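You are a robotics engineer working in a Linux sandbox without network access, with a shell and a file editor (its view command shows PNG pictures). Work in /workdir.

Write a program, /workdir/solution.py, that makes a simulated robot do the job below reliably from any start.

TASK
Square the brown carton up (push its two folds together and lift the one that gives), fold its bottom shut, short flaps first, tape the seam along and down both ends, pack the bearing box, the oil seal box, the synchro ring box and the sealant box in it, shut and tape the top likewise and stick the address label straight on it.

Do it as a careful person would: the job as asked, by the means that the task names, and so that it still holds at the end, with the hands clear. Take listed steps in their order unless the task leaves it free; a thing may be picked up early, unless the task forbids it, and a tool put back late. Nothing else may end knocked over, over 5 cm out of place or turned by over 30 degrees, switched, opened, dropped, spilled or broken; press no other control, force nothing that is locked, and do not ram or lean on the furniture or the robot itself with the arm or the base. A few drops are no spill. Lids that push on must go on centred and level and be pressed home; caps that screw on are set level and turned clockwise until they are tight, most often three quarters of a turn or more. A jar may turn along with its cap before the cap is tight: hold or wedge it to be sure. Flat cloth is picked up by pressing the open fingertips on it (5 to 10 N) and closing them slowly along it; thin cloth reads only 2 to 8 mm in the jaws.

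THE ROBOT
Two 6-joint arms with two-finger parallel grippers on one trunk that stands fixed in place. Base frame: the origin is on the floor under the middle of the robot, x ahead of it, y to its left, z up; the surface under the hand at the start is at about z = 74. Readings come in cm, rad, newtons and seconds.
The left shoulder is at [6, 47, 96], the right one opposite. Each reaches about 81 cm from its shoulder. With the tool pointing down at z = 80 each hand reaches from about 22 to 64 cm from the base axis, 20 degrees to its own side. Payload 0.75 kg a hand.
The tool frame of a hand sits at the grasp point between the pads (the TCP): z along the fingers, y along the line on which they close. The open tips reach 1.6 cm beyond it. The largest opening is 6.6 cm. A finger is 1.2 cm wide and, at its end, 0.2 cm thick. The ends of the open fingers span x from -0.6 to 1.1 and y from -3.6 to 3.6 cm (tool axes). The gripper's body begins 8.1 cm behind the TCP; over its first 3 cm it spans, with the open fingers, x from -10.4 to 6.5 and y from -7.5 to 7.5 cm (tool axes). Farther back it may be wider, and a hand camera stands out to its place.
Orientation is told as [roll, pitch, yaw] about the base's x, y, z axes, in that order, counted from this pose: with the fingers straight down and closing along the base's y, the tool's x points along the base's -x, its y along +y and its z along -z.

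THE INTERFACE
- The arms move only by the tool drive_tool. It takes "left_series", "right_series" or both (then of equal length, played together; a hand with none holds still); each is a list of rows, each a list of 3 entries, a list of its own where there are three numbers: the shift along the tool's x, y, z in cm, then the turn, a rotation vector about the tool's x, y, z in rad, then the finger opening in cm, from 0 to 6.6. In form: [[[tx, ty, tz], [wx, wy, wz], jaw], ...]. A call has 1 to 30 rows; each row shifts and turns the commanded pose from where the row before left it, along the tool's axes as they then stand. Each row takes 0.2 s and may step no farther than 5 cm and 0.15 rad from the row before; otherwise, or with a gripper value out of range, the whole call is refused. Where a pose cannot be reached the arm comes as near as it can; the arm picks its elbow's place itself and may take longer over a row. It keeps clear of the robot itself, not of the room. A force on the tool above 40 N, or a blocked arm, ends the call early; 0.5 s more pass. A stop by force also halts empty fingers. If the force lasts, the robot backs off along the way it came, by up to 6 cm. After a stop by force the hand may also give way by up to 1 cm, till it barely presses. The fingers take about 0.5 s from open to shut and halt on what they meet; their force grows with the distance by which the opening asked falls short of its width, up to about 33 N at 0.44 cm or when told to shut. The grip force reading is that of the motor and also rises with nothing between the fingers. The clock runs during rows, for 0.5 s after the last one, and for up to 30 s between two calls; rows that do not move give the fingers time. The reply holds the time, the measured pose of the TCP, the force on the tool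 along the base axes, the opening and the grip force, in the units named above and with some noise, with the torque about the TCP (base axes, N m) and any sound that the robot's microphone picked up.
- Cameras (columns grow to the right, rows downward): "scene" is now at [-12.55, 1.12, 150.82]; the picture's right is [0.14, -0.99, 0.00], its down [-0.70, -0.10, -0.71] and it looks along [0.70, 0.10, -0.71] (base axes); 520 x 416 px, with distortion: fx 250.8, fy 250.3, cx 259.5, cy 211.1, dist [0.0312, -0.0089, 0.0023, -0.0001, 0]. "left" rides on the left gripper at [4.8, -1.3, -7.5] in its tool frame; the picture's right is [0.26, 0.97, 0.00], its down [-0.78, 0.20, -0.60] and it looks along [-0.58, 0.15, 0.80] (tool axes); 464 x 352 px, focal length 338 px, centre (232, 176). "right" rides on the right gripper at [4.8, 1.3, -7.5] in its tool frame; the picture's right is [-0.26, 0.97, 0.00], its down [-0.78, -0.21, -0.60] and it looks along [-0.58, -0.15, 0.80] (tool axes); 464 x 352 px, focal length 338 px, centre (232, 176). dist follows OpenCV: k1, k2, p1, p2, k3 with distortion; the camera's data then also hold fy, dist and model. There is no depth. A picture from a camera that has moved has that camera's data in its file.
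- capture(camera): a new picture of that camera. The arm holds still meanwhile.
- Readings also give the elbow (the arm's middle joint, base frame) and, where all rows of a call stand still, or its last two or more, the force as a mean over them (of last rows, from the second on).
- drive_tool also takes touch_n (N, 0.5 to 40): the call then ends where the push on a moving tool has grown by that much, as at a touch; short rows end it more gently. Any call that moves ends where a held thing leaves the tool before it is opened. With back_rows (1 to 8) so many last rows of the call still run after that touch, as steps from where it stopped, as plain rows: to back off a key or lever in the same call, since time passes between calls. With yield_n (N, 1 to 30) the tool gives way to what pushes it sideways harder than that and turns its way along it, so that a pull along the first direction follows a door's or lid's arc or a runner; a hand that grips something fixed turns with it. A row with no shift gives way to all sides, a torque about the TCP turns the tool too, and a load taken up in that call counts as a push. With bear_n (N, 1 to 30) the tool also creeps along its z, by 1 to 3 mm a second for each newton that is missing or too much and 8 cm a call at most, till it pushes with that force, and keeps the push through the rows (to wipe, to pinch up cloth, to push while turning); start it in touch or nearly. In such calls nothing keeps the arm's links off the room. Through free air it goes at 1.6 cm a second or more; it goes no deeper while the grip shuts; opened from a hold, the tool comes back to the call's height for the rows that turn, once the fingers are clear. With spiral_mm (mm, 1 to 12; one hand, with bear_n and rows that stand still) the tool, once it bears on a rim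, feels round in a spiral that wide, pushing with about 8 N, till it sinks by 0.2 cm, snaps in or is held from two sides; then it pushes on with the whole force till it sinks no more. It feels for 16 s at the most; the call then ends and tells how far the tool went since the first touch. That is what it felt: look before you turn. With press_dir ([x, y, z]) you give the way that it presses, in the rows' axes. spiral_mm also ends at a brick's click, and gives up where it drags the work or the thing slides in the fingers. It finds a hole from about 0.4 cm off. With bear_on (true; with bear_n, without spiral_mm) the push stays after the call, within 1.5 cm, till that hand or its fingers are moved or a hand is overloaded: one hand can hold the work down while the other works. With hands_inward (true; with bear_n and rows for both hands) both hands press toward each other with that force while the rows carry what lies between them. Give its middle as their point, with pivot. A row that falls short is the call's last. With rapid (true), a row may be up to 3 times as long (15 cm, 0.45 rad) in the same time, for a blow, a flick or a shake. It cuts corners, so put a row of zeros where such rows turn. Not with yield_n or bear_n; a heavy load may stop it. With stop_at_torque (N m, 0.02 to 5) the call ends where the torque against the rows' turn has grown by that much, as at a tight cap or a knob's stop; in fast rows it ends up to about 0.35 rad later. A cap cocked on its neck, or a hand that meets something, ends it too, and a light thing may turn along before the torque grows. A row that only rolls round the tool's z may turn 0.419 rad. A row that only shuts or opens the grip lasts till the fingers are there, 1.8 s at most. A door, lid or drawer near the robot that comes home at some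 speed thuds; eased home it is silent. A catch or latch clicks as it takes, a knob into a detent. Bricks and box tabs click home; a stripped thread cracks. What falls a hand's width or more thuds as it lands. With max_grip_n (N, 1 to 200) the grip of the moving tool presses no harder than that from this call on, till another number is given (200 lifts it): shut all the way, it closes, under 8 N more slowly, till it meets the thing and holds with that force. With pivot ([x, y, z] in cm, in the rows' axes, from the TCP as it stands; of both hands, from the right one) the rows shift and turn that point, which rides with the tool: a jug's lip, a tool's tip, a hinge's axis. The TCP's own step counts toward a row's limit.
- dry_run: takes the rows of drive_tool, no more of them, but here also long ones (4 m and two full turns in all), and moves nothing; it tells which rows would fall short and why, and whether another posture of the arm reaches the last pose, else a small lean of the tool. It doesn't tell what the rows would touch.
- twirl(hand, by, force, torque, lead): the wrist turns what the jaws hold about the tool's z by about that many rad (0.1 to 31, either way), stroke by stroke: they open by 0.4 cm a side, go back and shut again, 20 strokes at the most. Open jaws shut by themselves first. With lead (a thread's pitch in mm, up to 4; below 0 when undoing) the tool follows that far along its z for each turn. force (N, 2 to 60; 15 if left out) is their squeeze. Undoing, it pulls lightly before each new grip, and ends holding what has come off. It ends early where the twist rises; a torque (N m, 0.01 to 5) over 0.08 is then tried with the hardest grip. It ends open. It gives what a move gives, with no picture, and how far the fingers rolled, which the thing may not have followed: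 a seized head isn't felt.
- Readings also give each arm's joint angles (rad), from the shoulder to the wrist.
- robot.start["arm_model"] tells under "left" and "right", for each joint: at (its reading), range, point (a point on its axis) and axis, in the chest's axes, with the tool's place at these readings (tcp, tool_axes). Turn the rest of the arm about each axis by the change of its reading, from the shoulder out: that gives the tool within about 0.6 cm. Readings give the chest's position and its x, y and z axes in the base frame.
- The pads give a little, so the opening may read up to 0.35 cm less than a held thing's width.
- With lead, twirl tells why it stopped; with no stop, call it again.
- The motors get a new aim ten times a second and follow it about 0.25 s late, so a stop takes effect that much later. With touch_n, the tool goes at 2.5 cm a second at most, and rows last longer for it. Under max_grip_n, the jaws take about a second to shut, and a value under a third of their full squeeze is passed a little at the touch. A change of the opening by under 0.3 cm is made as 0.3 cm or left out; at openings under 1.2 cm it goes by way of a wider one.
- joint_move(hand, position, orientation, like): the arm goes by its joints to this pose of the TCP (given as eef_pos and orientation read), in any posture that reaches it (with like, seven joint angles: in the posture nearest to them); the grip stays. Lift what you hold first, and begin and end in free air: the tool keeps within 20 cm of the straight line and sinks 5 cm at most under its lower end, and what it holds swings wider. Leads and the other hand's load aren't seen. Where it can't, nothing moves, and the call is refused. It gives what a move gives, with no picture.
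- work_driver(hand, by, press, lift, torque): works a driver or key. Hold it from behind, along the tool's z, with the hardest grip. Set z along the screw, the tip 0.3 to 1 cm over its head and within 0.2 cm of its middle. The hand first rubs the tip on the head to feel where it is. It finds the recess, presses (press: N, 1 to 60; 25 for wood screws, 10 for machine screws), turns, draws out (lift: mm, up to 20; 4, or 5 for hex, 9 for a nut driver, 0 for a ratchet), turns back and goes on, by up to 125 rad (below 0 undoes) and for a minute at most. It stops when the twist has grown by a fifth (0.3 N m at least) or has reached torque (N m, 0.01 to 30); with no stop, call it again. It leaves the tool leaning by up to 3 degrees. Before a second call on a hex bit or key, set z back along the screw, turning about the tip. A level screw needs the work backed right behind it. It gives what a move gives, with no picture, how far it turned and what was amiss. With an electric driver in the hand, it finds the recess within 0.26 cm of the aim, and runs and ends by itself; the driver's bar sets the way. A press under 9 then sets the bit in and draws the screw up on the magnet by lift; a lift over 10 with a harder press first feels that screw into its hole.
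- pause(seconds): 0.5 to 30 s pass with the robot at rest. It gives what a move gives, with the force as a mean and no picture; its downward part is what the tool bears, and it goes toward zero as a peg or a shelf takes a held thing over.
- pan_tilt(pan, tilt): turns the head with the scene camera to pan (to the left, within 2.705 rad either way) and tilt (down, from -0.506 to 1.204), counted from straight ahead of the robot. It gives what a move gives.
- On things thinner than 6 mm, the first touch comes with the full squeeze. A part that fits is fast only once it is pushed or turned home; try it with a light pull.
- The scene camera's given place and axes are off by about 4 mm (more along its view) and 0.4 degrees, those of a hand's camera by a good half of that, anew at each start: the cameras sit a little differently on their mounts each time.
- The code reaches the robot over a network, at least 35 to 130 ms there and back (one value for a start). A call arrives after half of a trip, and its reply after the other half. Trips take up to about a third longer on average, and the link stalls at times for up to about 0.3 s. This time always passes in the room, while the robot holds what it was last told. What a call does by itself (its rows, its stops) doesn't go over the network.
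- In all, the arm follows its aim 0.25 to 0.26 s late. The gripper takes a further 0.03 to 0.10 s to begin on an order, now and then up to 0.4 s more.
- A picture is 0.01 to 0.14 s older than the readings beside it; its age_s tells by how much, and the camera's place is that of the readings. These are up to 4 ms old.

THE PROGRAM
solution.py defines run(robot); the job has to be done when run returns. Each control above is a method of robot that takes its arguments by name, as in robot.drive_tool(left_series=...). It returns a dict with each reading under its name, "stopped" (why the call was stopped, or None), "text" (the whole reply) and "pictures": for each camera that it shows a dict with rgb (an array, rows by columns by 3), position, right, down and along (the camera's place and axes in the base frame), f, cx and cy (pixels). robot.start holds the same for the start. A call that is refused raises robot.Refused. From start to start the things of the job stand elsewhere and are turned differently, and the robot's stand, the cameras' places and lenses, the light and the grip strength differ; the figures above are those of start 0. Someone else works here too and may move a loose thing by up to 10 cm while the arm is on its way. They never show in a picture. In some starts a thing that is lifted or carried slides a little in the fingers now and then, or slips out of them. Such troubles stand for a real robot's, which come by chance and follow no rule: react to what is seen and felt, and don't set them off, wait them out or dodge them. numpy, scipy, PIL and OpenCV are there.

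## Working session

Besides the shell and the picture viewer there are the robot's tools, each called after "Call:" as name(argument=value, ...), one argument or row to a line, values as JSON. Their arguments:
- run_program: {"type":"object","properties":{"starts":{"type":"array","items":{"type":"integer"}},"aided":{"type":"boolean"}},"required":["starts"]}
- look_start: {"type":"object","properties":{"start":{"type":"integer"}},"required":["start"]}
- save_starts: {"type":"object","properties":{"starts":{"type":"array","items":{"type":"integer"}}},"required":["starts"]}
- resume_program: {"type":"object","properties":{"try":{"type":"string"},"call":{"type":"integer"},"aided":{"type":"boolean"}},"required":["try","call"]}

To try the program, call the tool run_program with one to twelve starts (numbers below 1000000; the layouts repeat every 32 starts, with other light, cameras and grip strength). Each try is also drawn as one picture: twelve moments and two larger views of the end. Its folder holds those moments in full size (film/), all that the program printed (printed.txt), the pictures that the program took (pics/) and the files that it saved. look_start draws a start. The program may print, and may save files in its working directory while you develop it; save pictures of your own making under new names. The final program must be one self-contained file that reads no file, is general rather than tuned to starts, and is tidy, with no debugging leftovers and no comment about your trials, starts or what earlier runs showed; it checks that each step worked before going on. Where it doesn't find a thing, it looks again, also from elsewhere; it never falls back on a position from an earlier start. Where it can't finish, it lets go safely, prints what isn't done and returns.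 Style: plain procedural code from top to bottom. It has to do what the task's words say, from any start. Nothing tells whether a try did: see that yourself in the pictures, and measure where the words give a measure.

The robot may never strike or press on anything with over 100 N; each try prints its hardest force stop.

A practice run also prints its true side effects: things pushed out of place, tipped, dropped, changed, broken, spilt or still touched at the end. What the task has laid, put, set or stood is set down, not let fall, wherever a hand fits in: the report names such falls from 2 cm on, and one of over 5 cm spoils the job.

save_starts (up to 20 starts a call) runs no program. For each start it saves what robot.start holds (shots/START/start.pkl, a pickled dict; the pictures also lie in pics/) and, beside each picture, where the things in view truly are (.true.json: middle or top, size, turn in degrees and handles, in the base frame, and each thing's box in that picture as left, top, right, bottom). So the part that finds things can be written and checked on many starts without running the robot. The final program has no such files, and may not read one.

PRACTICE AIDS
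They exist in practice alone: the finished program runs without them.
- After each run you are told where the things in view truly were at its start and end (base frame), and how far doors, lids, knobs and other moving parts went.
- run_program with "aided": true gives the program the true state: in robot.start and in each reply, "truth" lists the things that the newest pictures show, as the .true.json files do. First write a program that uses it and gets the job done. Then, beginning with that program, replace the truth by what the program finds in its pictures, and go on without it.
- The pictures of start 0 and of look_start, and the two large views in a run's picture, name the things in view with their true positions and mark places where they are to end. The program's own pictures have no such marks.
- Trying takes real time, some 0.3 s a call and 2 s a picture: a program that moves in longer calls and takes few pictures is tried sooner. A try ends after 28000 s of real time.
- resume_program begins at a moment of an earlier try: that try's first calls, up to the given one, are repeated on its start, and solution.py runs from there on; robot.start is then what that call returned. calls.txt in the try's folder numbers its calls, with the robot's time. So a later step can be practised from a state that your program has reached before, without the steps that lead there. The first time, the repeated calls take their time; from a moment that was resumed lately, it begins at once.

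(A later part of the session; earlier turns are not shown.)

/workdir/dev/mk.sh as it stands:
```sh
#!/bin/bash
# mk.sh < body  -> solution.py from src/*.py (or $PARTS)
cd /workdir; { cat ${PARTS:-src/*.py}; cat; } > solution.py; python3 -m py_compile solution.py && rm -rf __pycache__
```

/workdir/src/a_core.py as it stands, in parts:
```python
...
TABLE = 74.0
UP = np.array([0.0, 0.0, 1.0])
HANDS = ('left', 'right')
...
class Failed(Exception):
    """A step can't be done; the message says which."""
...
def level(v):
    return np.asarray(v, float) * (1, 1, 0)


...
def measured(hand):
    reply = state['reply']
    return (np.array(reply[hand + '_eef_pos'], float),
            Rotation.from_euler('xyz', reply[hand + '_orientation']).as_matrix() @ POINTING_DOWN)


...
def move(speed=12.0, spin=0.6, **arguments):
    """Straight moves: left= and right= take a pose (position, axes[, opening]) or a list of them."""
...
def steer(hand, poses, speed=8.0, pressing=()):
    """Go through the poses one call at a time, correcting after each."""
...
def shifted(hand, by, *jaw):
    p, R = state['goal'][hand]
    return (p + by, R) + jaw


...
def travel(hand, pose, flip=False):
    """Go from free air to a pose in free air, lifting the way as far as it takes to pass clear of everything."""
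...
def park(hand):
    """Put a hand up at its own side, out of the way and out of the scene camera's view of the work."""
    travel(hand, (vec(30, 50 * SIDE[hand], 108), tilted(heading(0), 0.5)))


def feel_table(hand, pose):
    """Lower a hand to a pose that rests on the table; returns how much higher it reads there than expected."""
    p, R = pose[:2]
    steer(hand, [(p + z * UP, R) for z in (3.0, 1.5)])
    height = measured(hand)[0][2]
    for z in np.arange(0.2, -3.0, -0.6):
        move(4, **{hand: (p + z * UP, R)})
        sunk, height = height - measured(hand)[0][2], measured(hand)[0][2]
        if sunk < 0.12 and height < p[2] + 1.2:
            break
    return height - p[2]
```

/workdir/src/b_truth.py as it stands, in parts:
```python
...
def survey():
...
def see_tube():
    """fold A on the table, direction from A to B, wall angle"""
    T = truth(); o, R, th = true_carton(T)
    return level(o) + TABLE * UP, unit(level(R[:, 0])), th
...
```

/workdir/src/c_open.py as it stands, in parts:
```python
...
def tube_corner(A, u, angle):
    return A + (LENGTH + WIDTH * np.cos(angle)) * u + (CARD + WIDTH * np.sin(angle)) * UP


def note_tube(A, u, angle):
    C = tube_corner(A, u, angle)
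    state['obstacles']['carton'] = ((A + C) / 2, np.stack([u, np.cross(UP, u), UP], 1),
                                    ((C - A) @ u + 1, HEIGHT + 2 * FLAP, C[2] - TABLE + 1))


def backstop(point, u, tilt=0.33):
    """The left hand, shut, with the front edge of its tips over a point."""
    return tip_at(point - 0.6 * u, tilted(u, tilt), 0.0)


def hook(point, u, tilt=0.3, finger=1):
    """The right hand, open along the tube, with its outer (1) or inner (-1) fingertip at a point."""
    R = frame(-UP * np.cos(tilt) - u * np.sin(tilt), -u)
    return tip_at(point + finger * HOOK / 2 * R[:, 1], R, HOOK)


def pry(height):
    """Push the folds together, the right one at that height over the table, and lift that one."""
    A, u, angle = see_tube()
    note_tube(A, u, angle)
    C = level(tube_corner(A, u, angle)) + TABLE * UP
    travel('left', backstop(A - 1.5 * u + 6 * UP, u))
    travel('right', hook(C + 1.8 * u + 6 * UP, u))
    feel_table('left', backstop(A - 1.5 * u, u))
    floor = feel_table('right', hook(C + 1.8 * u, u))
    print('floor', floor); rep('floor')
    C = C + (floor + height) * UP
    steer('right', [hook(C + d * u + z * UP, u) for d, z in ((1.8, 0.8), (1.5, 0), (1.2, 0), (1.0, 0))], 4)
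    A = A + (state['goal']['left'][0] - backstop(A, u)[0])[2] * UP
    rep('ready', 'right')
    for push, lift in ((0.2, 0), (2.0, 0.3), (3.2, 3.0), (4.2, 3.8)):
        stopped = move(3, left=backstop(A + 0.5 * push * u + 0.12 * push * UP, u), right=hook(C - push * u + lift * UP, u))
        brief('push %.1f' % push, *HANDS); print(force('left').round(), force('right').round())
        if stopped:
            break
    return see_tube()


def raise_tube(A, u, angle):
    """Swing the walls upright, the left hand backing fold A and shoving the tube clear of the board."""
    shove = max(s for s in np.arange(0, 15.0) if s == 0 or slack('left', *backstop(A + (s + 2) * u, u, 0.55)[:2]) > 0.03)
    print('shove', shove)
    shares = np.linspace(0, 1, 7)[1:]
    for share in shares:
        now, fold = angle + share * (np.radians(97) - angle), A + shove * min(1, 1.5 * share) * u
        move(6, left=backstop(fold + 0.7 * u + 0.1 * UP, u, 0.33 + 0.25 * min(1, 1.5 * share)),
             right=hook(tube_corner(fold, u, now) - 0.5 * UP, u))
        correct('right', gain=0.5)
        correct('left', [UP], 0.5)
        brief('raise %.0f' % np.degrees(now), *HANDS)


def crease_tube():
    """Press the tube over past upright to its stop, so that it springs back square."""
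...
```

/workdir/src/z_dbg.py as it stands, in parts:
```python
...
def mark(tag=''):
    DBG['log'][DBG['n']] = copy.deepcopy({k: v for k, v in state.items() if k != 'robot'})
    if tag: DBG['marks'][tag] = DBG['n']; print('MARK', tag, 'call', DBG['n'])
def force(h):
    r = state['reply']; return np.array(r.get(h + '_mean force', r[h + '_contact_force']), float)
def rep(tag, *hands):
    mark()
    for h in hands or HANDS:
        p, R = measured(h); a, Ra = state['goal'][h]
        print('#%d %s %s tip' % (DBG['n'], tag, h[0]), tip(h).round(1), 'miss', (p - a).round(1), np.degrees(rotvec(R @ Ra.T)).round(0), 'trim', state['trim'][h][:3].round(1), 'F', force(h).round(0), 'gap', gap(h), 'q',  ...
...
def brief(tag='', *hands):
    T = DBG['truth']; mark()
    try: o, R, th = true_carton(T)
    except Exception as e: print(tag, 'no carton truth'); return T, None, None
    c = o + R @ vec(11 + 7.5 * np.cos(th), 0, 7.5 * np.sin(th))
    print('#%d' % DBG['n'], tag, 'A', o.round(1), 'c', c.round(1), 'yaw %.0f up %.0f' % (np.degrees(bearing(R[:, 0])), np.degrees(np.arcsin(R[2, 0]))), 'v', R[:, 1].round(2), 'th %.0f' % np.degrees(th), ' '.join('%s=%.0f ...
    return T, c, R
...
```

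Call:
run_program(
  starts=[15],
  aided=true,
)

```text
start 15: the program ran to its end; ended at 101 s after 80 calls; force stops 4, the hardest at 54 N; side effects: none; picture: runs/068_start15/film.png
truly, at the start (base frame, cm): brown carton middle [42.5, -2.5, 74.2], turned -90.0 degrees; bearing box middle [33.5, 17.7, 76.0], turned -86.0 degrees; brown carton inside top [38.0, -2.5, 81.8], turned -90.0 degrees; oil seal box middle [33.8, 27.3, 75.9], turned -95.0 degrees; synchro ring box middle [47.5, 17.7, 76.4], turned -93.0 degrees; sealant box middle [47.0, 27.3, 76.3], turned 2.0 degrees; address label middle [63.4, 18.0, 81.5], turned -90.0 degrees; order board middle [42.0, 22.5, 74.4], turned -90.0 degrees; brown carton left bottom flap middle [34.0, 1.0, 74.8], turned to 0.0 degrees (shut 90.0, open 0.0); brown carton front bottom flap middle [33.6, -2.5, 74.2], turned to 0.0 degrees (shut 90.0, open 0.0); brown carton back bottom flap middle [33.6, -17.5, 75.1], turned to 0.0 degrees (shut 90.0, open 0.0); brown carton left wall middle [42.5, 1.0, 74.8], turned to 2.0 degrees (shut 90.0, open 0.0); brown carton back wall middle [42.5, -17.5, 75.1], turned to 178.0 degrees (shut 90.0, open 0.0); brown carton left top flap middle [51.0, 1.0, 74.8], turned to 0.0 degrees (shut 90.0, open 0.0); label feeder middle [66.0, 18.0, 77.7], turned -90.0 degrees; brown carton front top flap middle [51.4, -2.5, 74.2], turned to 0.0 degrees (shut 90.0, open 0.0)
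truly, at the end (base frame, cm): brown carton middle [42.5, -12.0, 74.2], turned -92.0 degrees; bearing box middle [33.3, 20.3, 76.0], turned -86.0 degrees; brown carton inside top [38.0, -11.9, 81.8], turned -92.0 degrees; oil seal box middle [33.5, 29.9, 75.9], turned -95.0 degrees; synchro ring box middle [47.3, 20.4, 76.4], turned -93.0 degrees; sealant box middle [46.7, 30.0, 76.3], turned 2.0 degrees; address label middle [63.4, 18.0, 81.5], turned -90.0 degrees; brown carton back wall middle [42.0, -27.0, 75.1], turned to 178.0 degrees (shut 90.0, open 0.0); brown carton back bottom flap middle [33.1, -26.7, 75.1], turned to 0.0 degrees (shut 90.0, open 0.0); brown carton back top flap middle [50.9, -27.3, 75.1], turned to 0.0 degrees (shut 90.0, open 0.0); brown carton left wall middle [42.6, -8.5, 74.8], turned to 2.0 degrees (shut 90.0, open 0.0); brown carton front bottom flap middle [33.6, -11.7, 74.2], turned to 0.0 degrees (shut 90.0, open 0.0); brown carton front top flap middle [51.4, -12.3, 74.2], turned to 0.1 degrees (shut 90.0, open 0.0); brown carton left bottom flap middle [34.1, -8.2, 74.8], turned to 0.0 degrees (shut 90.0, open 0.0); brown carton left top flap middle [51.1, -8.8, 74.8], turned to 0.0 degrees (shut 90.0, open 0.0); order board middle [41.7, 25.2, 74.4], turned -89.0 degrees
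truly, parts that move: brown carton left bottom flap turns from 90 (shut) to 0 (open) degrees: 0 at the start, 0 to 0 on the way, 0 at the end; brown carton front bottom flap turns from 90 (shut) to 0 (open) degrees: 0 at the start, 0 to 0 on the way, 0 at the end; brown carton back bottom flap turns from 90 (shut) to 0 (open) degrees: 0 at the start, 0 to 0 on the way, 0 at the end; brown carton left wall turns from 90 (shut) to 0 (open) degrees: 2 at the start, 2 to 2 on the way, 2 at the end; brown carton back wall turns from 90 (shut) to 0 (open) degrees: 178 at the start, 178 to 178 on the way, 178 at the end; brown carton left top flap turns from 90 (shut) to 0 (open) degrees: 0 at the start, 0 to 0 on the way, 0 at the end; brown carton front top flap turns from 90 (shut) to 0 (open) degrees: 0 at the start, 0 to 0.1 on the way, 0.1 at the end; brown carton back top flap turns from 90 (shut) to 0 (open) degrees: 0 at the start, 0 to 0 on the way, 0 at the end
aw -90 up 0 v [ 1. -0.  0.] th 2  l [42.8 10.5 73.9] r [ 42.7 -26.4  76. ]
[ 1. -0.  2.] [5. 2. 1.]
floor -0.06733889925432379
#61 floor l tip [42.6 10.6 73.8] miss [ 0.1 -0.   0.8] [-0.  0.  0.] trim [ 0.2 -0.2  0.5] F [-7.  7. 19.] gap 0.0 q [-0.7  0.7  1.6 -0.4  0.7  1.2]
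#61 floor r tip [ 42.6 -27.9  74.7] miss [0.1 0.  0.9] [ 0. -0. -1.] trim [0.1 0.1 0.1] F [-8. -5. 27.] gap 4.97 q [ 0.3  0.5  2.   0.5  0.6 -0.1]
#65 ready r tip [ 42.5 -27.2  75.2] miss [-0.  -0.1 -0. ] [-0. -0. -0.] trim [0.9 0.5 1.4] F [-2. -2. -4.] gap 5.0 q [ 0.4  0.5  1.9  0.5  0.6 -0. ]
#66 STOP drive_tool stopped in row 3 (left hand): the force on the tool passed its limit at 40 N (the readings are from after the 
#66 push 0.2 A [42.5  8.5 74.4] c [42.5 -9.9 74.6] yaw -90 up 0 v [1. 0. 0.] th 2  l [42.8 10.4 73.8] r [ 42.7 -26.2  75.6]
[-2.  2.  3.] [ 4.  1. -0.]
MARK pried call 68
shove 14.0
#69 raise 18 A [42.7  8.1 74.3] c [ 42.6 -10.4  74.6] yaw -90 up 0 v [ 1.   -0.01 -0.  ] th 2  l [42.8  5.3 74.6] r [ 42.3 -29.1  79.1]
#70 raise 34 A [43.   4.8 74.4] c [ 42.5 -13.7  74.6] yaw -91 up 0 v [ 1.   -0.03 -0.  ] th 2  l [42.9  1.8 74.6] r [ 42.1 -30.5  81.9]
#71 raise 50 A [43.   1.1 74.4] c [ 41.9 -17.4  74.6] yaw -94 up 0 v [ 1.   -0.06 -0.  ] th 2  l [42.8 -2.  74.6] r [ 42.4 -31.2  85.6]
#72 raise 65 A [42.9 -1.  74.4] c [ 42.3 -19.4  74.6] yaw -92 up 0 v [ 1.   -0.03 -0.  ] th 2  l [42.8 -5.3 74.6] r [ 42.5 -31.4  88. ]
#73 raise 81 A [42.9 -1.  74.4] c [ 42.3 -19.5  74.6] yaw -92 up 0 v [ 1.   -0.03 -0.  ] th 2  l [42.6 -5.6 74.6] r [ 42.7 -27.4  89.8]
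#74 raise 97 A [42.9 -1.  74.4] c [ 42.3 -19.5  74.6] yaw -92 up 0 v [ 1.   -0.03 -0.  ] th 2  l [42.6 -5.6 74.6] r [ 42.5 -23.4  90. ]
MARK raised call 74
#76 STOP drive_tool stopped in row 27 (right hand): the force on the tool passed its limit at 54 N (the readings are from after th
#76 pressed A [42.9 -1.1 75.1] c [ 42.3 -19.5  74.7] yaw -92 up -2 v [ 1.   -0.03  0.  ] th 2  l [42.6 -5.9 75.3] r [ 42.6 -34.1  75.4]
#77 left off A [42.8 -1.  75.1] c [ 42.3 -19.5  74.7] yaw -92 up -2 v [ 1.   -0.03  0.  ] th 2  l [43.2 18.1 98.5] r [ 42.6 -34.   75.4]
#78 over A [42.8 -1.1 74.4] c [ 42.2 -19.5  74.6] yaw -92 up 0 v [ 1.   -0.03  0.  ] th 2  l [43.2 18.1 98.7] r [ 42.5 -10.3  81.4]
#79 back A [42.8 -1.1 74.4] c [ 42.2 -19.5  74.6] yaw -92 up 0 v [ 1.   -0.03  0.  ] th 2  l [43.2 18.1 98.8] r [ 42.3 -20.7  87.9]
#80 free A [42.8 -1.1 74.4] c [ 42.2 -19.5  74.6] yaw -92 up 0 v [ 1.   -0.03  0.  ] th 2 
MARK square call 80
```

```bash
cd /workdir; head -c 2500 runs/068_start15/printed.txt
```

```text
MARK parked call 7
floor -0.09733889925432493
#22 floor l tip [42.5 10.7 73.8] miss [0.  0.1 0.8] [-0.  0.  0.] trim [ 0.1 -0.2  0.3] F [-10.  11.  22.] gap 0.0 q [-0.7  0.7  1.6 -0.4  0.7  1.2]
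#22 floor r tip [ 42.5 -28.   74.6] miss [-0.  -0.1  0.9] [ 0.  1. -1.] trim [0.3 0.2 0.3] F [-11.  -9.  30.] gap 5.0 q [ 0.3  0.5  2.   0.5  0.6 -0.1]
#26 ready r tip [ 42.6 -27.2  75.6] miss [ 0.1 -0.1  0.2] [ 0. -0. -0.] trim [0.8 0.5 1. ] F [-3. -2. -2.] gap 5.0 q [ 0.4  0.5  1.9  0.5  0.6 -0. ]
#27 STOP drive_tool stopped in row 3 (left hand): the force on the tool passed its limit at 42 N (the readings are from after the 
#27 push 0.2 A [42.5  8.5 74.4] c [ 42.5 -10.   74.6] yaw -90 up 0 v [ 1. -0.  0.] th 2  l [42.7 10.5 73.8] r [ 42.8 -26.4  75.8]
[-10.  11.  17.] [ 3.  2. -1.]
floor -0.05733889925433289
#41 floor l tip [42.6 10.7 73.8] miss [0.1 0.1 0.8] [-0.  0.  1.] trim [ 0.3 -0.1  0.3] F [-10.  10.  21.] gap 0.0 q [-0.7  0.7  1.6 -0.4  0.7  1.2]
#41 floor r tip [ 42.4 -28.   74.7] miss [-0.1 -0.1  0.3] [ 0.  1. -1.] trim [0.1 0.1 0.1] F [-6. -5. 20.] gap 5.0 q [ 0.3  0.5  2.   0.5  0.6 -0.1]
#45 ready r tip [ 42.4 -27.2  75.7] miss [-0.1 -0.1 -0.1] [ 0.  0. -0.] trim [1.1 0.6 1.5] F [ 0. -1. -4.] gap 5.0 q [ 0.4  0.5  1.9  0.5  0.6 -0. ]
#46 STOP drive_tool stopped in row 3 (left hand): the force on the tool passed its limit at 40 N (the readings are from after the 
#46 push 0.2 A [42.5  8.5 74.4] c [ 42.5 -10.   74.6] yaw -90 up 0 v [ 1. -0.  0.] th 2  l [42.8 10.5 73.9] r [ 42.7 -26.4  76. ]
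[ 1. -0.  2.] [5. 2. 1.]
floor -0.06733889925432379
#61 floor l tip [42.6 10.6 73.8] miss [ 0.1 -0.   0.8] [-0.  0.  0.] trim [ 0.2 -0.2  0.5] F [-7.  7. 19.] gap 0.0 q [-0.7  0.7  1.6 -0.4  0.7  1.2]
#61 floor r tip [ 42.6 -27.9  74.7] miss [0.1 0.  0.9] [ 0. -0. -1.] trim [0.1 0.1 0.1] F [-8. -5. 27.] gap 4.97 q [ 0.3  0.5  2.   0.5  0.6 -0.1]
#65 ready r tip [ 42.5 -27.2  75.2] miss [-0.  -0.1 -0. ] [-0. -0. -0.] trim [0.9 0.5 1.4] F [-2. -2. -4.] gap 5.0 q [ 0.4  0.5  1.9  0.5  0.6 -0. ]
#66 STOP drive_tool stopped in row 3 (left hand): the force on the tool passed its limit at 40 N (the readings are from after the 
#66 push 0.2 A [42.5  8.5 74.4] c [42.5 -9.9 74.6] yaw -90 up 0 v [1. 0. 0.] th 2  l [42.8 10.4 73.8] r [ 42.7 -26.2  75.6]
[-2.  2.  3.] [ 4.  1. -0.]
MARK pried call 68
shove 14.0
#69 raise 18 A [42.7  8.1 74.3] c [ 42.6 -10.4  74.6] yaw -90 up 0 v [ 1.   -0.01 -0.  ] th 2  l [42.8  5.3 74.6] r [ 42.3 -29.1  79.1]
#70 raise 34 A [43.   4.8 74.4]
```

```bash
cd /workdir; python3 - <<'EOF'
s=open('src/c_open.py').read()
i=s.index('def pry'); j=s.index('def raise_tube')
s=s[:i]+'''def pry(height):
    """Push the folds together, the right one at that height over the table, and lift that one."""
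    A, u, angle = see_tube()
    note_tube(A, u, angle)
    C = level(tube_corner(A, u, angle)) + TABLE * UP
    travel('left', backstop(A - 0.8 * u + 6 * UP, u))
    travel('right', hook(C + 1.5 * u + 6 * UP, u))
    floor = feel_table('right', hook(C + 1.5 * u, u))
    C = C + (floor + height) * UP
    steer('right', [hook(C + d * u + z * UP, u) for d, z in ((1.5, 0.6), (1.3, 0), (1.0, 0))], 4)
    lfloor = feel_table('left', backstop(A - 0.8 * u, u))
    print('floors', lfloor, floor)
    A = A - 0.8 * u + (lfloor - 0.1) * UP
    move(4, left=backstop(A, u))
    steer('right', [hook(C + d * u, u) for d in (0.4, -0.3)], 4)
    rep('ready')
    for push, lift in ((2.3, 0.2), (3.5, 3.0), (4.5, 3.8)):
        stopped = move(3, left=backstop(A + 0.25 * push * u, u), right=hook(C - push * u + lift * UP, u))
        brief('push %.1f' % push, *HANDS); print(force('left').round(), force('right').round())
        if stopped:
            break
    return see_tube()


'''+s[j:]
open('src/c_open.py','w').write(s)
s=open('src/a_core.py').read()
s=s.replace("np.arange(0.2, -3.0, -0.6)","np.arange(0.3, -3.0, -0.45)")
open('src/a_core.py','w').write(s)
EOF
dev/mk.sh <<'EOF'
def main(robot):
    for h in HANDS: park(h)
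    survey(); mark('parked')
    for height in (0.8,1.05,0.6):
        A,u,angle=pry(height)
        if angle>.15: break
        move(6,left=[shifted('left',-1*u),shifted('left',-1*u+6*UP)],right=[shifted('right',5*u),shifted('right',5*u+4*UP)])
    else: return
    mark('pried')
    raise_tube(A,u,angle); mark('raised')
    crease_tube(); mark('square')
EOF
```

```text
(no output)
```

Call:
run_program(
  starts=[15],
  aided=true,
)

```text
start 15: the program ran to its end; ended at 83 s after 81 calls; force stops 0; side effects: none; picture: runs/069_start15/film.png
truly, at the start (base frame, cm): brown carton middle [42.5, -2.5, 74.2], turned -90.0 degrees; bearing box middle [33.5, 17.7, 76.0], turned -86.0 degrees; brown carton inside top [38.0, -2.5, 81.8], turned -90.0 degrees; oil seal box middle [33.8, 27.3, 75.9], turned -95.0 degrees; synchro ring box middle [47.5, 17.7, 76.4], turned -93.0 degrees; sealant box middle [47.0, 27.3, 76.3], turned 2.0 degrees; address label middle [63.4, 18.0, 81.5], turned -90.0 degrees; order board middle [42.0, 22.5, 74.4], turned -90.0 degrees; brown carton left bottom flap middle [34.0, 1.0, 74.8], turned to 0.0 degrees (shut 90.0, open 0.0); brown carton front bottom flap middle [33.6, -2.5, 74.2], turned to 0.0 degrees (shut 90.0, open 0.0); brown carton back bottom flap middle [33.6, -17.5, 75.1], turned to 0.0 degrees (shut 90.0, open 0.0); brown carton left wall middle [42.5, 1.0, 74.8], turned to 2.0 degrees (shut 90.0, open 0.0); brown carton back wall middle [42.5, -17.5, 75.1], turned to 178.0 degrees (shut 90.0, open 0.0); brown carton left top flap middle [51.0, 1.0, 74.8], turned to 0.0 degrees (shut 90.0, open 0.0); label feeder middle [66.0, 18.0, 77.7], turned -90.0 degrees; brown carton front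 top flap middle [51.4, -2.5, 74.2], turned to 0.0 degrees (shut 90.0, open 0.0)
truly, at the end (base frame, cm): brown carton middle [42.7, -2.0, 74.2], turned -91.0 degrees; bearing box middle [33.5, 17.7, 76.0], turned -86.0 degrees; brown carton inside top [38.2, -2.0, 81.8], turned -91.0 degrees; oil seal box middle [33.8, 27.3, 75.9], turned -95.0 degrees; synchro ring box middle [47.5, 17.7, 76.4], turned -93.0 degrees; sealant box middle [47.0, 27.3, 76.3], turned 2.0 degrees; address label middle [63.4, 18.0, 81.5], turned -90.0 degrees; brown carton left wall middle [42.8, 1.5, 74.8], turned to 2.0 degrees (shut 90.0, open 0.0); brown carton back wall middle [42.5, -17.0, 75.1], turned to 178.0 degrees (shut 90.0, open 0.0); order board middle [42.0, 22.5, 74.4], turned -90.0 degrees; brown carton left bottom flap middle [34.3, 1.6, 74.8], turned to 0.0 degrees (shut 90.0, open 0.0); brown carton right top flap middle [50.9, -20.7, 74.4], turned to -0.0 degrees (shut 90.0, open 0.0); brown carton left top flap middle [51.3, 1.3, 74.8], turned to 0.0 degrees (shut 90.0, open 0.0); red tape gun middle [45.0, -40.0, 76.9], turned 0.0 degrees; brown carton back top flap middle [51.4, -17.2, 75.1], turned to 0.0 degrees (shut 90.0, open 0.0); brown carton back bottom flap middle [33.6, -16.9, 75.1], turned to 0.0 degrees (shut 90.0, open 0.0)
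truly, parts that move: brown carton left bottom flap turns from 90 (shut) to 0 (open) degrees: 0 at the start, 0 to 0 on the way, 0 at the end; brown carton front bottom flap turns from 90 (shut) to 0 (open) degrees: 0 at the start, 0 to 0 on the way, 0 at the end; brown carton back bottom flap turns from 90 (shut) to 0 (open) degrees: 0 at the start, 0 to 0 on the way, 0 at the end; brown carton left wall turns from 90 (shut) to 0 (open) degrees: 2 at the start, 2 to 2 on the way, 2 at the end; brown carton back wall turns from 90 (shut) to 0 (open) degrees: 178 at the start, 178 to 178 on the way, 178 at the end; brown carton left top flap turns from 90 (shut) to 0 (open) degrees: 0 at the start, 0 to 0 on the way, 0 at the end; brown carton front top flap turns from 90 (shut) to 0 (open) degrees: 0 at the start, 0 to 0 on the way, 0 at the end; brown carton back top flap turns from 90 (shut) to 0 (open) degrees: 0 at the start, 0 to 0 on the way, 0 at the end
MARK parked call 7
floors -0.14366774964541662 -0.05733889925433289
#28 ready l tip [42.6  9.8 73.9] miss [ 0.  -0.   0.1] [-1. -0.  0.] trim [ 0.3 -0.3  0.3] F [-6.  5.  9.] gap 0.0 q [-0.7  0.7  1.6 -0.4  0.7  1.2]
#28 ready r tip [ 42.8 -26.   75.9] miss [ 0.3 -0.2  0.4] [ 0. -1.  0.] trim [0.8 0.5 1. ] F [-4. -3.  0.] gap 5.0 q [ 0.4  0.5  1.9  0.5  0.6 -0. ]
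#29 push 2.3 A [42.4  8.8 74.4] c [42.5 -9.7 74.6] yaw -90 up 0 v [1. 0. 0.] th 2  l [42.6  9.8 73.8] r [ 42.8 -23.6  76.1]
[-11.  11.  13.] [-7. -4.  3.]
#30 push 3.5 A [42.4  8.8 74.4] c [42.5 -9.7 74.6] yaw -90 up 0 v [1. 0. 0.] th 2  l [42.8  9.6 73.9] r [ 42.5 -22.7  77.8]
[-11.  13.  13.] [-2. -1. -6.]
#31 push 4.5 A [42.4  8.8 74.4] c [42.5 -9.7 74.6] yaw -90 up 0 v [1. 0. 0.] th 2  l [43.   9.4 73.8] r [ 42.5 -21.7  78.5]
[-11.  12.  13.] [-0. -0. -6.]
floors -0.16366774964542685 -0.007338899254321518
#52 ready l tip [42.3 10.3 73.8] miss [-0.1  0.1  0.1] [-0.  0.  0.] trim [ 0.2 -0.1  0.3] F [-6.  4. 11.] gap 0.0 q [-0.7  0.7  1.6 -0.4  0.7  1.2]
#52 ready r tip [ 42.8 -25.3  76.3] miss [0.2 0.2 0.5] [ 0. -1.  0.] trim [0.8 0.3 0.7] F [-7. -2.  2.] gap 5.0 q [0.4 0.5 1.9 0.5 0.6 0. ]
#53 push 2.3 A [42.4  8.8 74.4] c [42.5 -9.7 74.6] yaw -90 up 0 v [1. 0. 0.] th 2  l [42.4 10.2 73.8] r [ 42.8 -23.5  76.2]
[-12.  12.  13.] [-8. -4.  3.]
#54 push 3.5 A [42.4  8.8 74.4] c [42.5 -9.7 74.6] yaw -90 up 0 v [1. 0. 0.] th 2  l [42.6 10.1 73.9] r [ 42.5 -22.5  77.8]
[-10.  11.  12.] [-1.  1. -7.]
#55 push 4.5 A [42.4  8.8 74.4] c [42.5 -9.7 74.6] yaw -90 up 0 v [1. 0. 0.] th 2  l [42.7  9.9 73.8] r [ 42.6 -21.6  78.5]
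[-10.  11.  14.] [-0. -0. -6.]
floors -0.15366774964542174 -0.04733889925432777
#76 ready l tip [42.4 10.2 73.9] miss [-0.  -0.   0.1] [-0.  0.  0.] trim [ 0.4 -0.5  0.6] F [-7.  6.  6.] gap 0.0 q [-0.7  0.7  1.6 -0.4  0.7  1.2]
#76 ready r tip [ 43.2 -25.4  75.9] miss [0.6 0.1 0.6] [ 0. -1. -0.] trim [0.6 0.4 0.8] F [-5. -1.  1.] gap 5.0 q [0.4 0.5 1.9 0.5 0.6 0. ]
#77 push 2.3 A [42.5  9.6 74.6] c [42.6 -8.9 74.7] yaw -90 up -1 v [1. 0. 0.] th 2  l [42.7  9.9 73.8] r [ 42.7 -23.5  75.8]
[-7.  9.  8.] [-8. -4.  3.]
#78 push 3.5 A [42.8  9.3 74.4] c [42.6 -9.2 74.6] yaw -91 up 0 v [ 1.   -0.01  0.  ] th 2  l [42.6  9.3 73.8] r [ 42.3 -22.5  77.4]
[-5.  6.  4.] [-1. -0. -6.]
#79 push 4.5 A [42.9  9.  74.4] c [42.6 -9.5 74.6] yaw -91 up 0 v [ 1.   -0.02  0.  ] th 2  l [42.6  9.  73.9] r [ 42.3 -21.5  78.1]
[-5.  7.  5.] [-0. -1. -6.]
```

```bash
cd /workdir; head -c 1500 runs/069_start15/printed.txt
```

```text
MARK parked call 7
floors -0.14366774964541662 -0.05733889925433289
#28 ready l tip [42.6  9.8 73.9] miss [ 0.  -0.   0.1] [-1. -0.  0.] trim [ 0.3 -0.3  0.3] F [-6.  5.  9.] gap 0.0 q [-0.7  0.7  1.6 -0.4  0.7  1.2]
#28 ready r tip [ 42.8 -26.   75.9] miss [ 0.3 -0.2  0.4] [ 0. -1.  0.] trim [0.8 0.5 1. ] F [-4. -3.  0.] gap 5.0 q [ 0.4  0.5  1.9  0.5  0.6 -0. ]
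#29 push 2.3 A [42.4  8.8 74.4] c [42.5 -9.7 74.6] yaw -90 up 0 v [1. 0. 0.] th 2  l [42.6  9.8 73.8] r [ 42.8 -23.6  76.1]
[-11.  11.  13.] [-7. -4.  3.]
#30 push 3.5 A [42.4  8.8 74.4] c [42.5 -9.7 74.6] yaw -90 up 0 v [1. 0. 0.] th 2  l [42.8  9.6 73.9] r [ 42.5 -22.7  77.8]
[-11.  13.  13.] [-2. -1. -6.]
#31 push 4.5 A [42.4  8.8 74.4] c [42.5 -9.7 74.6] yaw -90 up 0 v [1. 0. 0.] th 2  l [43.   9.4 73.8] r [ 42.5 -21.7  78.5]
[-11.  12.  13.] [-0. -0. -6.]
floors -0.16366774964542685 -0.007338899254321518
#52 ready l tip [42.3 10.3 73.8] miss [-0.1  0.1  0.1] [-0.  0.  0.] trim [ 0.2 -0.1  0.3] F [-6.  4. 11.] gap 0.0 q [-0.7  0.7  1.6 -0.4  0.7  1.2]
#52 ready r tip [ 42.8 -25.3  76.3] miss [0.2 0.2 0.5] [ 0. -1.  0.] trim [0.8 0.3 0.7] F [-7. -2.  2.] gap 5.0 q [0.4 0.5 1.9 0.5 0.6 0. ]
#53 push 2.3 A [42.4  8.8 74.4] c [42.5 -9.7 74.6] yaw -90 up 0 v [1. 0. 0.] th 2  l [42.4 10.2 73.8] r [ 42.8 -23.5  76.2]
[-12.  12.  13.] [-8. -4.  3.]
#54 push 3.5 A [42.4  8.8 74.4] c [42.5 -9.7 74.6] yaw -90 up 0 v [1. 0. 0.] th 2  l [42.6 10.1 73.9] r [ 42.5 -22.5  77.8]
[-10.  11.  12.] [-1.  1. -7.]
#55 push 4.5 A [42.4
```

```bash
cd /workdir; cat runs/056_start15/printed.txt; cat runs/055_start15/printed.txt | cut -c1-220 | head -30
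```

```text
-0.2 [42.64 10.46 74.14] [-1.  1.  3.] [ 42.59 -30.09  74.26] [0. 0. 3.]
-0.6 [42.64 10.46 73.85] [-3.  3.  6.] [ 42.62 -30.1   74.14] [-4. -3. 15.]
-1 [42.67 10.45 73.83] [-8.  7. 14.] [ 42.64 -30.11  74.11] [-9. -5. 24.]
-1.4 [42.69 10.49 73.81] [-10.  11.  21.] [ 42.67 -30.12  74.08] [-16.  -8.  33.]
#13 touch 0.9 th [2.0] {} A [42.5  8.5 74.4] pitch 0 roll 0 yaw -90 L [43.3  9.6 73.8] [-9. 13. 14.] R [ 43.  -28.1  75.7] [-7. -3.  0.] 0.0 
#15 sq th [2.0] {} A [42.4  7.9 74.4] pitch 0 roll 0 yaw -90 L [42.7  7.9 73.8] [-7.  5.  3.] R [ 43.1 -26.5  76. ] [-8. -3.  2.] 0.0 
#17 lift th [2.0] {} A [42.7  7.5 74.4] pitch 0 roll 0 yaw -91 L [42.7  7.5 74. ] [-6.  6.  2.] R [ 42.7 -25.7  77.5] [-1. -1. -7.] 0.0 
#19 more th [2.0] {} A [42.7  7.5 74.4] pitch 0 roll 0 yaw -91 L [42.5  6.8 74.5] [-6.  7.  2.] R [ 42.7 -24.6  78.1] [-0.  0. -6.] 0.0 
#21 more th [2.0] {} A [42.7  7.5 74.4] pitch 0 roll 0 yaw -91 L [42.6  6.3 74.7] [-6.  7.  3.] R [ 42.7 -23.7  78.6] [-0. -1. -6.] 0.0 
#30 touch 1.1 th [2.0] {} A [42.7  7.5 74.4] pitch 0 roll 0 yaw -91 L [43.2  8.1 73.8] [-7.  8.  5.] R [ 42.4 -29.3  75.6] [-6. -2. -0.] 0.0 
#32 sq th [2.0] {} A [42.5  6.6 74.4] pitch 0 roll 0 yaw -90 L [42.7  6.6 73.9] [-8.  6.  2.] R [ 42.6 -27.5  76.2] [-8. -3.  2.] 0.0 
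#34 lift th [2.0] {} A [42.6  6.5 74.4] pitch 0 roll 0 yaw -91 L [42.8  6.5 74.1] [-7.  6.  2.] R [ 42.2 -26.7  77.7] [-1. -1. -6.] 0.0 
#36 more th [2.0] {} A [42.6  6.5 74.4] pitch 0 roll 0 yaw -91 L [42.7  5.9 74.5] [-6.  7.  2.] R [ 42.2 -25.8  78.3] [-0.  0. -7.] 0.0 
#38 more th [2.0] {} A [42.6  6.5 74.4] pitch 0 roll 0 yaw -91 L [42.7  5.3 74.8] [-8.  6.  2.] R [ 42.2 -24.7  78.8] [-2.  0. -6.] 0.0 
#47 touch 0.7 th [2.0] {} A [42.6  7.  74.4] pitch 0 roll 0 yaw -91 L [43.2  7.2 73.8] [-9. 11. 11.] R [ 41.9 -30.4  74.5] [-6. -3.  3.] 0.0 
#49 sq th [2.0] {} A [43.1  7.  74.5] pitch -0 roll 0 yaw -92 L [43.8  6.8 73.8] [-9. 14.  7.] R [ 42.5 -30.3  74.7] [ -8. -11.   2.] 0.0 
#51 lift th [3.9] {} A [43.4  7.2 74.4] pitch 2 roll 1 yaw -93 L [44.1  7.  73.8] [-8. 16.  6.] R [ 42.3 -30.   76.3] [ -1. -11.  -7.] 0.0 
#53 more th [10.0] {} A [43.9  7.5 74.5] pitch -0 roll -0 yaw -94 L [44.6  7.3 73.8] [-9. 18.  2.] R [ 42.4 -29.5  76.7] [ -2. -13.  -6.] 0.0 
OUT OF REACH ['left hand out of reach, approached as far as the arm can: row 24 (row 24: joint 6 at its end (1 is at the shoulder); short by 0.8 cm and 0.105 rad)']
1 [42.32 11.65 76.31] [-4.  2.  3.] [ 42.12 -29.07  76.44] [1. 0. 4.]
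0.7 [42.3  11.66 76.07] [-4.  2.  3.] [ 42.11 -29.06  76.15] [2. 0. 4.]
0.4 [42.3  11.68 75.84] [-2.  2.  2.] [ 42.11 -29.05  75.82] [ 2. -1.  4.]
0.1 [42.23 11.71 75.49] [-4.  2.  3.] [ 42.12 -29.04  75.54] [1. 1. 4.]
-0.2 [42.25 11.67 75.26] [-2.  3.  4.] [ 42.1  -29.05  75.19] [2. 0. 3.]
-0.5 [42.26 11.65 74.95] [-3.  2.  5.] [ 42.03 -29.06  74.9 ] [ 1. -1.  4.]
#16 touch 0.9 th [2.0] {} A [42.5  8.7 74.4] pitch 0 roll 0 yaw -90 L [41.7  9.6 75.2] [-7.  5.  3.] R [ 42.7 -28.6  75. ] [-8. -3.  2.] 0.0 
#18 sq th [2.0] {} A [42.4 10.  74.5] pitch -0 roll 0 yaw -90 L [41.6  8.8 75.3] [-6.  5.  3.] R [ 42.9 -26.8  75.2] [-8. -4.  2.] 0.0 
#20 lift th [2.0] {} A [42.6 10.1 74.4] pitch 0 roll 0 yaw -90 L [41.5  8.3 75.4] [-6.  5.  2.] R [ 42.4 -25.9  76.7] [-0. -1. -5.] 0.0 
#22 more th [2.0] {} A [42.6 10.1 74.4] pitch 0 roll 0 yaw -90 L [41.4  7.7 75.6] [-6.  5.  2.] R [ 42.6 -24.9  77.2] [-2.  0. -5.] 0.0 
#31 touch 1.1 th [2.0] {} A [42.7 10.2 74.5] pitch -0 roll 0 yaw -90 L [41.9 11.5 74.5] [-3.  2. -2.] R [ 42.5 -26.8  75.1] [-6. -4.  4.] 0.0 
#33 sq th [2.0] {} A [42.4 10.8 74.4] pitch 0 roll 0 yaw -90 L [42.  10.4 75. ] [-5.  4.  1.] R [ 42.8 -25.1  75.4] [-8. -4.  3.] 0.0 
#35 lift th [2.0] {} A [42.4 10.8 74.4] pitch 0 roll 0 yaw -90 L [41.8  9.9 75.1] [-4.  3.  1.] R [ 42.3 -24.3  77. ] [-1. -1. -6.] 0.0 
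#37 more th [2.0] {} A [42.4 10.8 74.4] pitch 0 roll 0 yaw -90 L [41.8  9.4 75.4] [-5.  4.  1.] R [ 42.4 -23.2  77.5] [-1. -2. -5.] 0.0 
#46 touch 0.7 th [2.0] {} A [42.4 11.1 74.4] pitch 0 roll 0 yaw -90 L [42.  12.  74.7] [ 0.  1. -0.] R [ 42.7 -26.2  74.7] [-7. -4.  3.] 0.0 
#48 sq th [2.0] {} A [42.3 12.5 74.4] pitch 0 roll 0 yaw -90 L [41.7 11.1 75. ] [-4.  4.  2.] R [ 43.1 -24.7  75. ] [-8. -6.  2.] 0.0 
#50 lift th [2.0] {} A [42.3 12.5 74.4] pitch 0 roll 0 yaw -90 L [41.7 10.6 75.2] [-5.  3.  1.] R [ 42.5 -23.6  76.4] [-1. -1. -7.] 0.0 
#52 more th [2.0] {} A [42.3 12.5 74.4] pitch 0 roll 0 yaw -90 L [41.7 10.2 75.3] [-4.  3.  1.] R [ 42.5 -22.6  77. ] [-1. -0. -6.] 0.0 
#61 touch 1.3 th [2.0] {} A [42.3 12.5 74.4] pitch 0 roll 0 yaw -90 L [42.3 13.6 74.6] [-0. -1. -2.] R [ 42.6 -24.3  75.3] [-6. -3.  2.] 0.0 
#63 sq th [2.0] {} A [42.3 12.5 74.4] pitch 0 roll 0 yaw -90 L [41.9 12.8 74.8] [-3.  3. -0.] R [ 42.8 -22.8  75.6] [-8. -5.  3.] 0.0 
#65 lift th [2.0] {} A [42.3 12.5 74.4] pitch 0 roll 0 yaw -90 L [41.8 12.5 74.9] [-3.  2. -1.] R [ 42.4 -22.1  77.1] [-1. -1. -6.] 0.0 
#67 more th [2.0] {} A [42.3 12.5 74.4] pitch 0 roll 0 yaw -90 L [41.9 12.  75.1] [-3.  2. -2.] R [ 42.5 -21.   77.7] [-2. -0. -6.] 0.0 
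```

```bash
cd /workdir; python3 - <<'EOF'
s=open('src/c_open.py').read()
i=s.index('def pry'); j=s.index('def raise_tube')
s=s[:i]+'''def pry():
    """Push the folds together, with the right fingertip as high as its crease, and lift that fold."""
    A, u, angle = see_tube()
    note_tube(A, u, angle)
    C = level(tube_corner(A, u, angle)) + TABLE * UP
    travel('left', backstop(A - 0.8 * u + 6 * UP, u))
    travel('right', hook(C + 1.5 * u + 6 * UP, u))
    C = C + feel_table('right', hook(C + 1.5 * u, u)) * UP
    A = A - 0.8 * u + (feel_table('left', backstop(A - 0.8 * u, u)) - 0.1) * UP
    move(4, left=backstop(A, u))
    bias = -0.4
    for height in (0.85, 0.85, 0.85, 1.0, 1.0, 1.0, 0.7, 0.7, 0.7):
        steer('right', [hook(C + 1.2 * u + (height + bias) * UP, u)] * 3, 4)
        move(4, right=hook(C - 2.4 * u + (height + bias) * UP, u))
        miss = (measured('right')[0] - hook(C + height * UP, u)[0])[2]
        brief('contact h %.2f bias %.2f miss %.2f' % (height, bias, miss), *HANDS)
        if abs(miss) < 0.15:
            for push, lift in ((3.6, 0.5), (4.2, 3.0), (5.2, 4.0)):
                stopped = move(3, left=backstop(A + 0.3 * push * u, u), right=hook(C - push * u + (height + bias + lift) * UP, u))
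                brief('push %.1f' % push, *HANDS); print(force('left').round(), force('right').round())
                if stopped:
                    break
            tube = see_tube()
            if tube[2] > 0.12:
                return tube
            move(6, left=backstop(A, u), right=hook(C + 1.2 * u + 3 * UP, u))
        bias = np.clip(bias - 0.8 * miss, -1.2, 0.5)
    raise Failed('the carton does not open')


'''+s[j:]
open('src/c_open.py','w').write(s)
EOF
dev/mk.sh <<'EOF'
FROM=(69,7)
def main(robot):
    A,u,angle=pry()
    mark('pried')
    raise_tube(A,u,angle); mark('raised')
    crease_tube(); mark('square')
EOF
```

```text
(no output)
```

Call:
resume_program(
  try="069_start15",
  call=7,
  aided=true,
)

```text
start 15: the program ran to its end; ended at 58 s after 36 calls; force stops 1, the hardest at 42 N; side effects: none; picture: runs/070_start15/film.png
truly, at the start (base frame, cm): brown carton middle [42.5, -2.5, 74.2], turned -90.0 degrees; bearing box middle [33.5, 17.7, 76.0], turned -86.0 degrees; brown carton inside top [38.0, -2.5, 81.8], turned -90.0 degrees; oil seal box middle [33.8, 27.3, 75.9], turned -95.0 degrees; synchro ring box middle [47.5, 17.7, 76.4], turned -93.0 degrees; sealant box middle [47.0, 27.3, 76.3], turned 2.0 degrees; address label middle [63.4, 18.0, 81.5], turned -90.0 degrees; order board middle [42.0, 22.5, 74.4], turned -90.0 degrees; brown carton left bottom flap middle [34.0, 1.0, 74.8], turned to 0.0 degrees (shut 90.0, open 0.0); brown carton front bottom flap middle [33.6, -2.5, 74.2], turned to 0.0 degrees (shut 90.0, open 0.0); brown carton back bottom flap middle [33.6, -17.5, 75.1], turned to 0.0 degrees (shut 90.0, open 0.0); brown carton left wall middle [42.5, 1.0, 74.8], turned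 to 2.0 degrees (shut 90.0, open 0.0); brown carton back wall middle [42.5, -17.5, 75.1], turned to 178.0 degrees (shut 90.0, open 0.0); brown carton left top flap middle [51.0, 1.0, 74.8], turned to 0.0 degrees (shut 90.0, open 0.0); label feeder middle [66.0, 18.0, 77.7], turned -90.0 degrees; brown carton front top flap middle [51.4, -2.5, 74.2], turned to 0.0 degrees (shut 90.0, open 0.0)
truly, at the end (base frame, cm): brown carton middle [45.4, -7.7, 74.2], turned -90.0 degrees; bearing box middle [33.5, 17.7, 76.0], turned -86.0 degrees; brown carton inside top [40.9, -7.7, 81.8], turned -90.0 degrees; oil seal box middle [33.8, 27.3, 75.9], turned -95.0 degrees; synchro ring box middle [47.5, 17.7, 76.4], turned -93.0 degrees; sealant box middle [47.0, 27.3, 76.3], turned 2.0 degrees; address label middle [63.4, 18.0, 81.5], turned -90.0 degrees; brown carton back wall middle [45.3, -21.0, 81.5], turned to 152.4 degrees (shut 90.0, open 0.0); brown carton back bottom flap middle [36.5, -21.0, 81.5], turned to 0.0 degrees (shut 90.0, open 0.0); brown carton back top flap middle [54.2, -21.1, 81.5], turned to 0.0 degrees (shut 90.0, open 0.0); brown carton right bottom flap middle [36.8, -25.4, 77.7], turned to -0.0 degrees (shut 90.0, open 0.0); red tape gun middle [45.0, -40.0, 76.9], turned 0.0 degrees; order board middle [42.0, 22.5, 74.4], turned -90.0 degrees; brown carton left wall middle [45.4, -3.3, 78.0], turned to 27.6 degrees (shut 90.0, open 0.0); brown carton front bottom flap middle [36.5, -7.7, 74.2], turned to 0.3 degrees (shut 90.0, open 0.0); brown carton left bottom flap middle [36.9, -3.3, 78.0], turned to 0.0 degrees (shut 90.0, open 0.0)
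truly, parts that move: brown carton left bottom flap turns from 90 (shut) to 0 (open) degrees: 0 at the start, 0 to 0 on the way, 0 at the end; brown carton front bottom flap turns from 90 (shut) to 0 (open) degrees: 0 at the start, 0 to 0.3 on the way, 0.3 at the end; brown carton back bottom flap turns from 90 (shut) to 0 (open) degrees: 0 at the start, 0 to 0 on the way, 0 at the end; brown carton left wall turns from 90 (shut) to 0 (open) degrees: 2 at the start, 2 to 86.9 on the way, 27.6 at the end; brown carton back wall turns from 90 (shut) to 0 (open) degrees: 178 at the start, 93.2 to 178 on the way, 152.4 at the end; brown carton left top flap turns from 90 (shut) to 0 (open) degrees: 0 at the start, 0 to 0 on the way, 0 at the end; brown carton front top flap turns from 90 (shut) to 0 (open) degrees: 0 at the start, 0 to 1.1 on the way, 1.1 at the end; brown carton back top flap turns from 90 (shut) to 0 (open) degrees: 0 at the start, 0 to 0 on the way, 0 at the end
#27 contact h 0.85 bias -0.40 miss -0.06 A [42.4 10.  74.5] c [42.8 -8.5 74.7] yaw -89 up -0 v [ 1.    0.02 -0.  ] th 2  l [42.4  9.9 73.9] r [ 43.1 -24.6  75.5]
#28 push 3.6 A [43.  10.  74.4] c [43.3 -8.5 74.8] yaw -89 up 0 v [ 1.    0.02 -0.  ] th 2  l [43.   9.9 73.9] r [ 43.7 -24.5  75.8]
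[-11.  14.  14.] [ -7. -12.   1.]
#29 push 4.2 A [43.2 10.  74.4] c [43.2 -8.5 75.4] yaw -90 up 2 v [ 1.  0. -0.] th 2  l [43.2  9.9 73.9] r [ 43.3 -24.5  77. ]
[-11.  14.  14.] [ -1. -11.  -7.]
#30 push 5.2 A [43.4 10.  74.4] c [43.6 -8.4 75.9] yaw -89 up -0 v [1.   0.01 0.  ] th 12  l [43.4  9.9 73.8] r [ 43.8 -24.2  77.9]
[-12.  17.  15.] [ -0. -14.  -5.]
MARK pried call 31
shove 14.0
#32 raise 26 A [44.   7.5 74.6] c [ 44.2 -10.8  77.4] yaw -89 up 6 v [1.   0.01 0.  ] th 5  l [43.9  7.4 73.8] r [ 44.3 -26.7  80.8]
#33 raise 40 A [45.   4.6 74.6] c [ 44.7 -13.4  79. ] yaw -91 up 12 v [ 1.   -0.02 -0.01] th 5  l [44.9  4.4 73.8] r [ 44.2 -28.9  84.1]
#34 raise 54 A [46.6  2.  74.6] c [ 45.4 -15.5  80.3] yaw -94 up 13 v [ 1.   -0.07  0.01] th 13  l [46.4  1.8 73.8] r [ 44.2 -30.4  86.7]
#35 raise 69 A [44.2 -4.2 74.9] c [ 44.1 -17.8  81.7] yaw -90 up -1 v [ 1. -0. -0.] th 71  l [44.  -4.3 73.7] r [ 44.1 -29.   89.1]
#36 raise 83 A [43.6 -4.9 74.9] c [ 43.9 -16.8  82.1] yaw -88 up -1 v [ 1.    0.03 -0.  ] th 84  l [43.3 -4.9 73.8] r [ 44.2 -26.2  90. ]
#37 raise 97 A [44.9 -4.4 74.4] c [ 45.  -15.9  81.9] yaw -90 up -0 v [1.   0.01 0.  ] th 87  l [44.3 -4.  73.7] r [ 45.2 -24.7  89.9]
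MARK raised call 37
#39 STOP drive_tool stopped in row 5 (right hand): the force on the tool passed its limit at 42 N (the readings are from after the
#39 pressed A [45.  -4.1 74.4] c [ 45.2 -15.7  81.9] yaw -89 up -0 v [1.   0.01 0.  ] th 86  l [44.4 -3.9 73.8] r [ 45.4 -24.7  89.9]
#40 left off A [45.4  2.  74.4] c [ 45.3 -15.2  78.6] yaw -90 up -0 v [ 1.   -0.01 -0.  ] th 34  l [44.1 20.  97.2] r [ 45.3 -24.7  89.8]
#41 over A [45.5  3.3 74.4] c [ 45.4 -14.3  77.9] yaw -90 up 0 v [ 1. -0.  0.] th 28  l [44.  20.1 97.2] r [ 44.8 -13.5  82. ]
#42 back A [45.4  3.3 74.4] c [ 45.4 -14.4  77.9] yaw -90 up 0 v [ 1. -0.  0.] th 28  l [44.  20.1 97.2] r [ 45.1 -24.   88.3]
#43 free A [45.4  3.3 74.4] c [ 45.4 -14.4  77.8] yaw -90 up 0 v [ 1. -0. -0.] th 28 
MARK square call 43
```

```bash
cd /workdir; head -c 1500 runs/070_start15/printed.txt
```

```text
#27 contact h 0.85 bias -0.40 miss -0.06 A [42.4 10.  74.5] c [42.8 -8.5 74.7] yaw -89 up -0 v [ 1.    0.02 -0.  ] th 2  l [42.4  9.9 73.9] r [ 43.1 -24.6  75.5]
#28 push 3.6 A [43.  10.  74.4] c [43.3 -8.5 74.8] yaw -89 up 0 v [ 1.    0.02 -0.  ] th 2  l [43.   9.9 73.9] r [ 43.7 -24.5  75.8]
[-11.  14.  14.] [ -7. -12.   1.]
#29 push 4.2 A [43.2 10.  74.4] c [43.2 -8.5 75.4] yaw -90 up 2 v [ 1.  0. -0.] th 2  l [43.2  9.9 73.9] r [ 43.3 -24.5  77. ]
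[-11.  14.  14.] [ -1. -11.  -7.]
#30 push 5.2 A [43.4 10.  74.4] c [43.6 -8.4 75.9] yaw -89 up -0 v [1.   0.01 0.  ] th 12  l [43.4  9.9 73.8] r [ 43.8 -24.2  77.9]
[-12.  17.  15.] [ -0. -14.  -5.]
MARK pried call 31
shove 14.0
#32 raise 26 A [44.   7.5 74.6] c [ 44.2 -10.8  77.4] yaw -89 up 6 v [1.   0.01 0.  ] th 5  l [43.9  7.4 73.8] r [ 44.3 -26.7  80.8]
#33 raise 40 A [45.   4.6 74.6] c [ 44.7 -13.4  79. ] yaw -91 up 12 v [ 1.   -0.02 -0.01] th 5  l [44.9  4.4 73.8] r [ 44.2 -28.9  84.1]
#34 raise 54 A [46.6  2.  74.6] c [ 45.4 -15.5  80.3] yaw -94 up 13 v [ 1.   -0.07  0.01] th 13  l [46.4  1.8 73.8] r [ 44.2 -30.4  86.7]
#35 raise 69 A [44.2 -4.2 74.9] c [ 44.1 -17.8  81.7] yaw -90 up -1 v [ 1. -0. -0.] th 71  l [44.  -4.3 73.7] r [ 44.1 -29.   89.1]
#36 raise 83 A [43.6 -4.9 74.9] c [ 43.9 -16.8  82.1] yaw -88 up -1 v [ 1.    0.03 -0.  ] th 84  l [43.3 -4.9 73.8] r [ 44.2 -26.2  90. ]
#37 raise 97 A [44.9 -4.4 74.4] c [ 45.  -15.9  81.9] yaw -90 up -0 v [1.   0.01 0.  ] th 87  l [44.3 -4.  73.7] r [ 45.2 -24.7  89.9]
M
```

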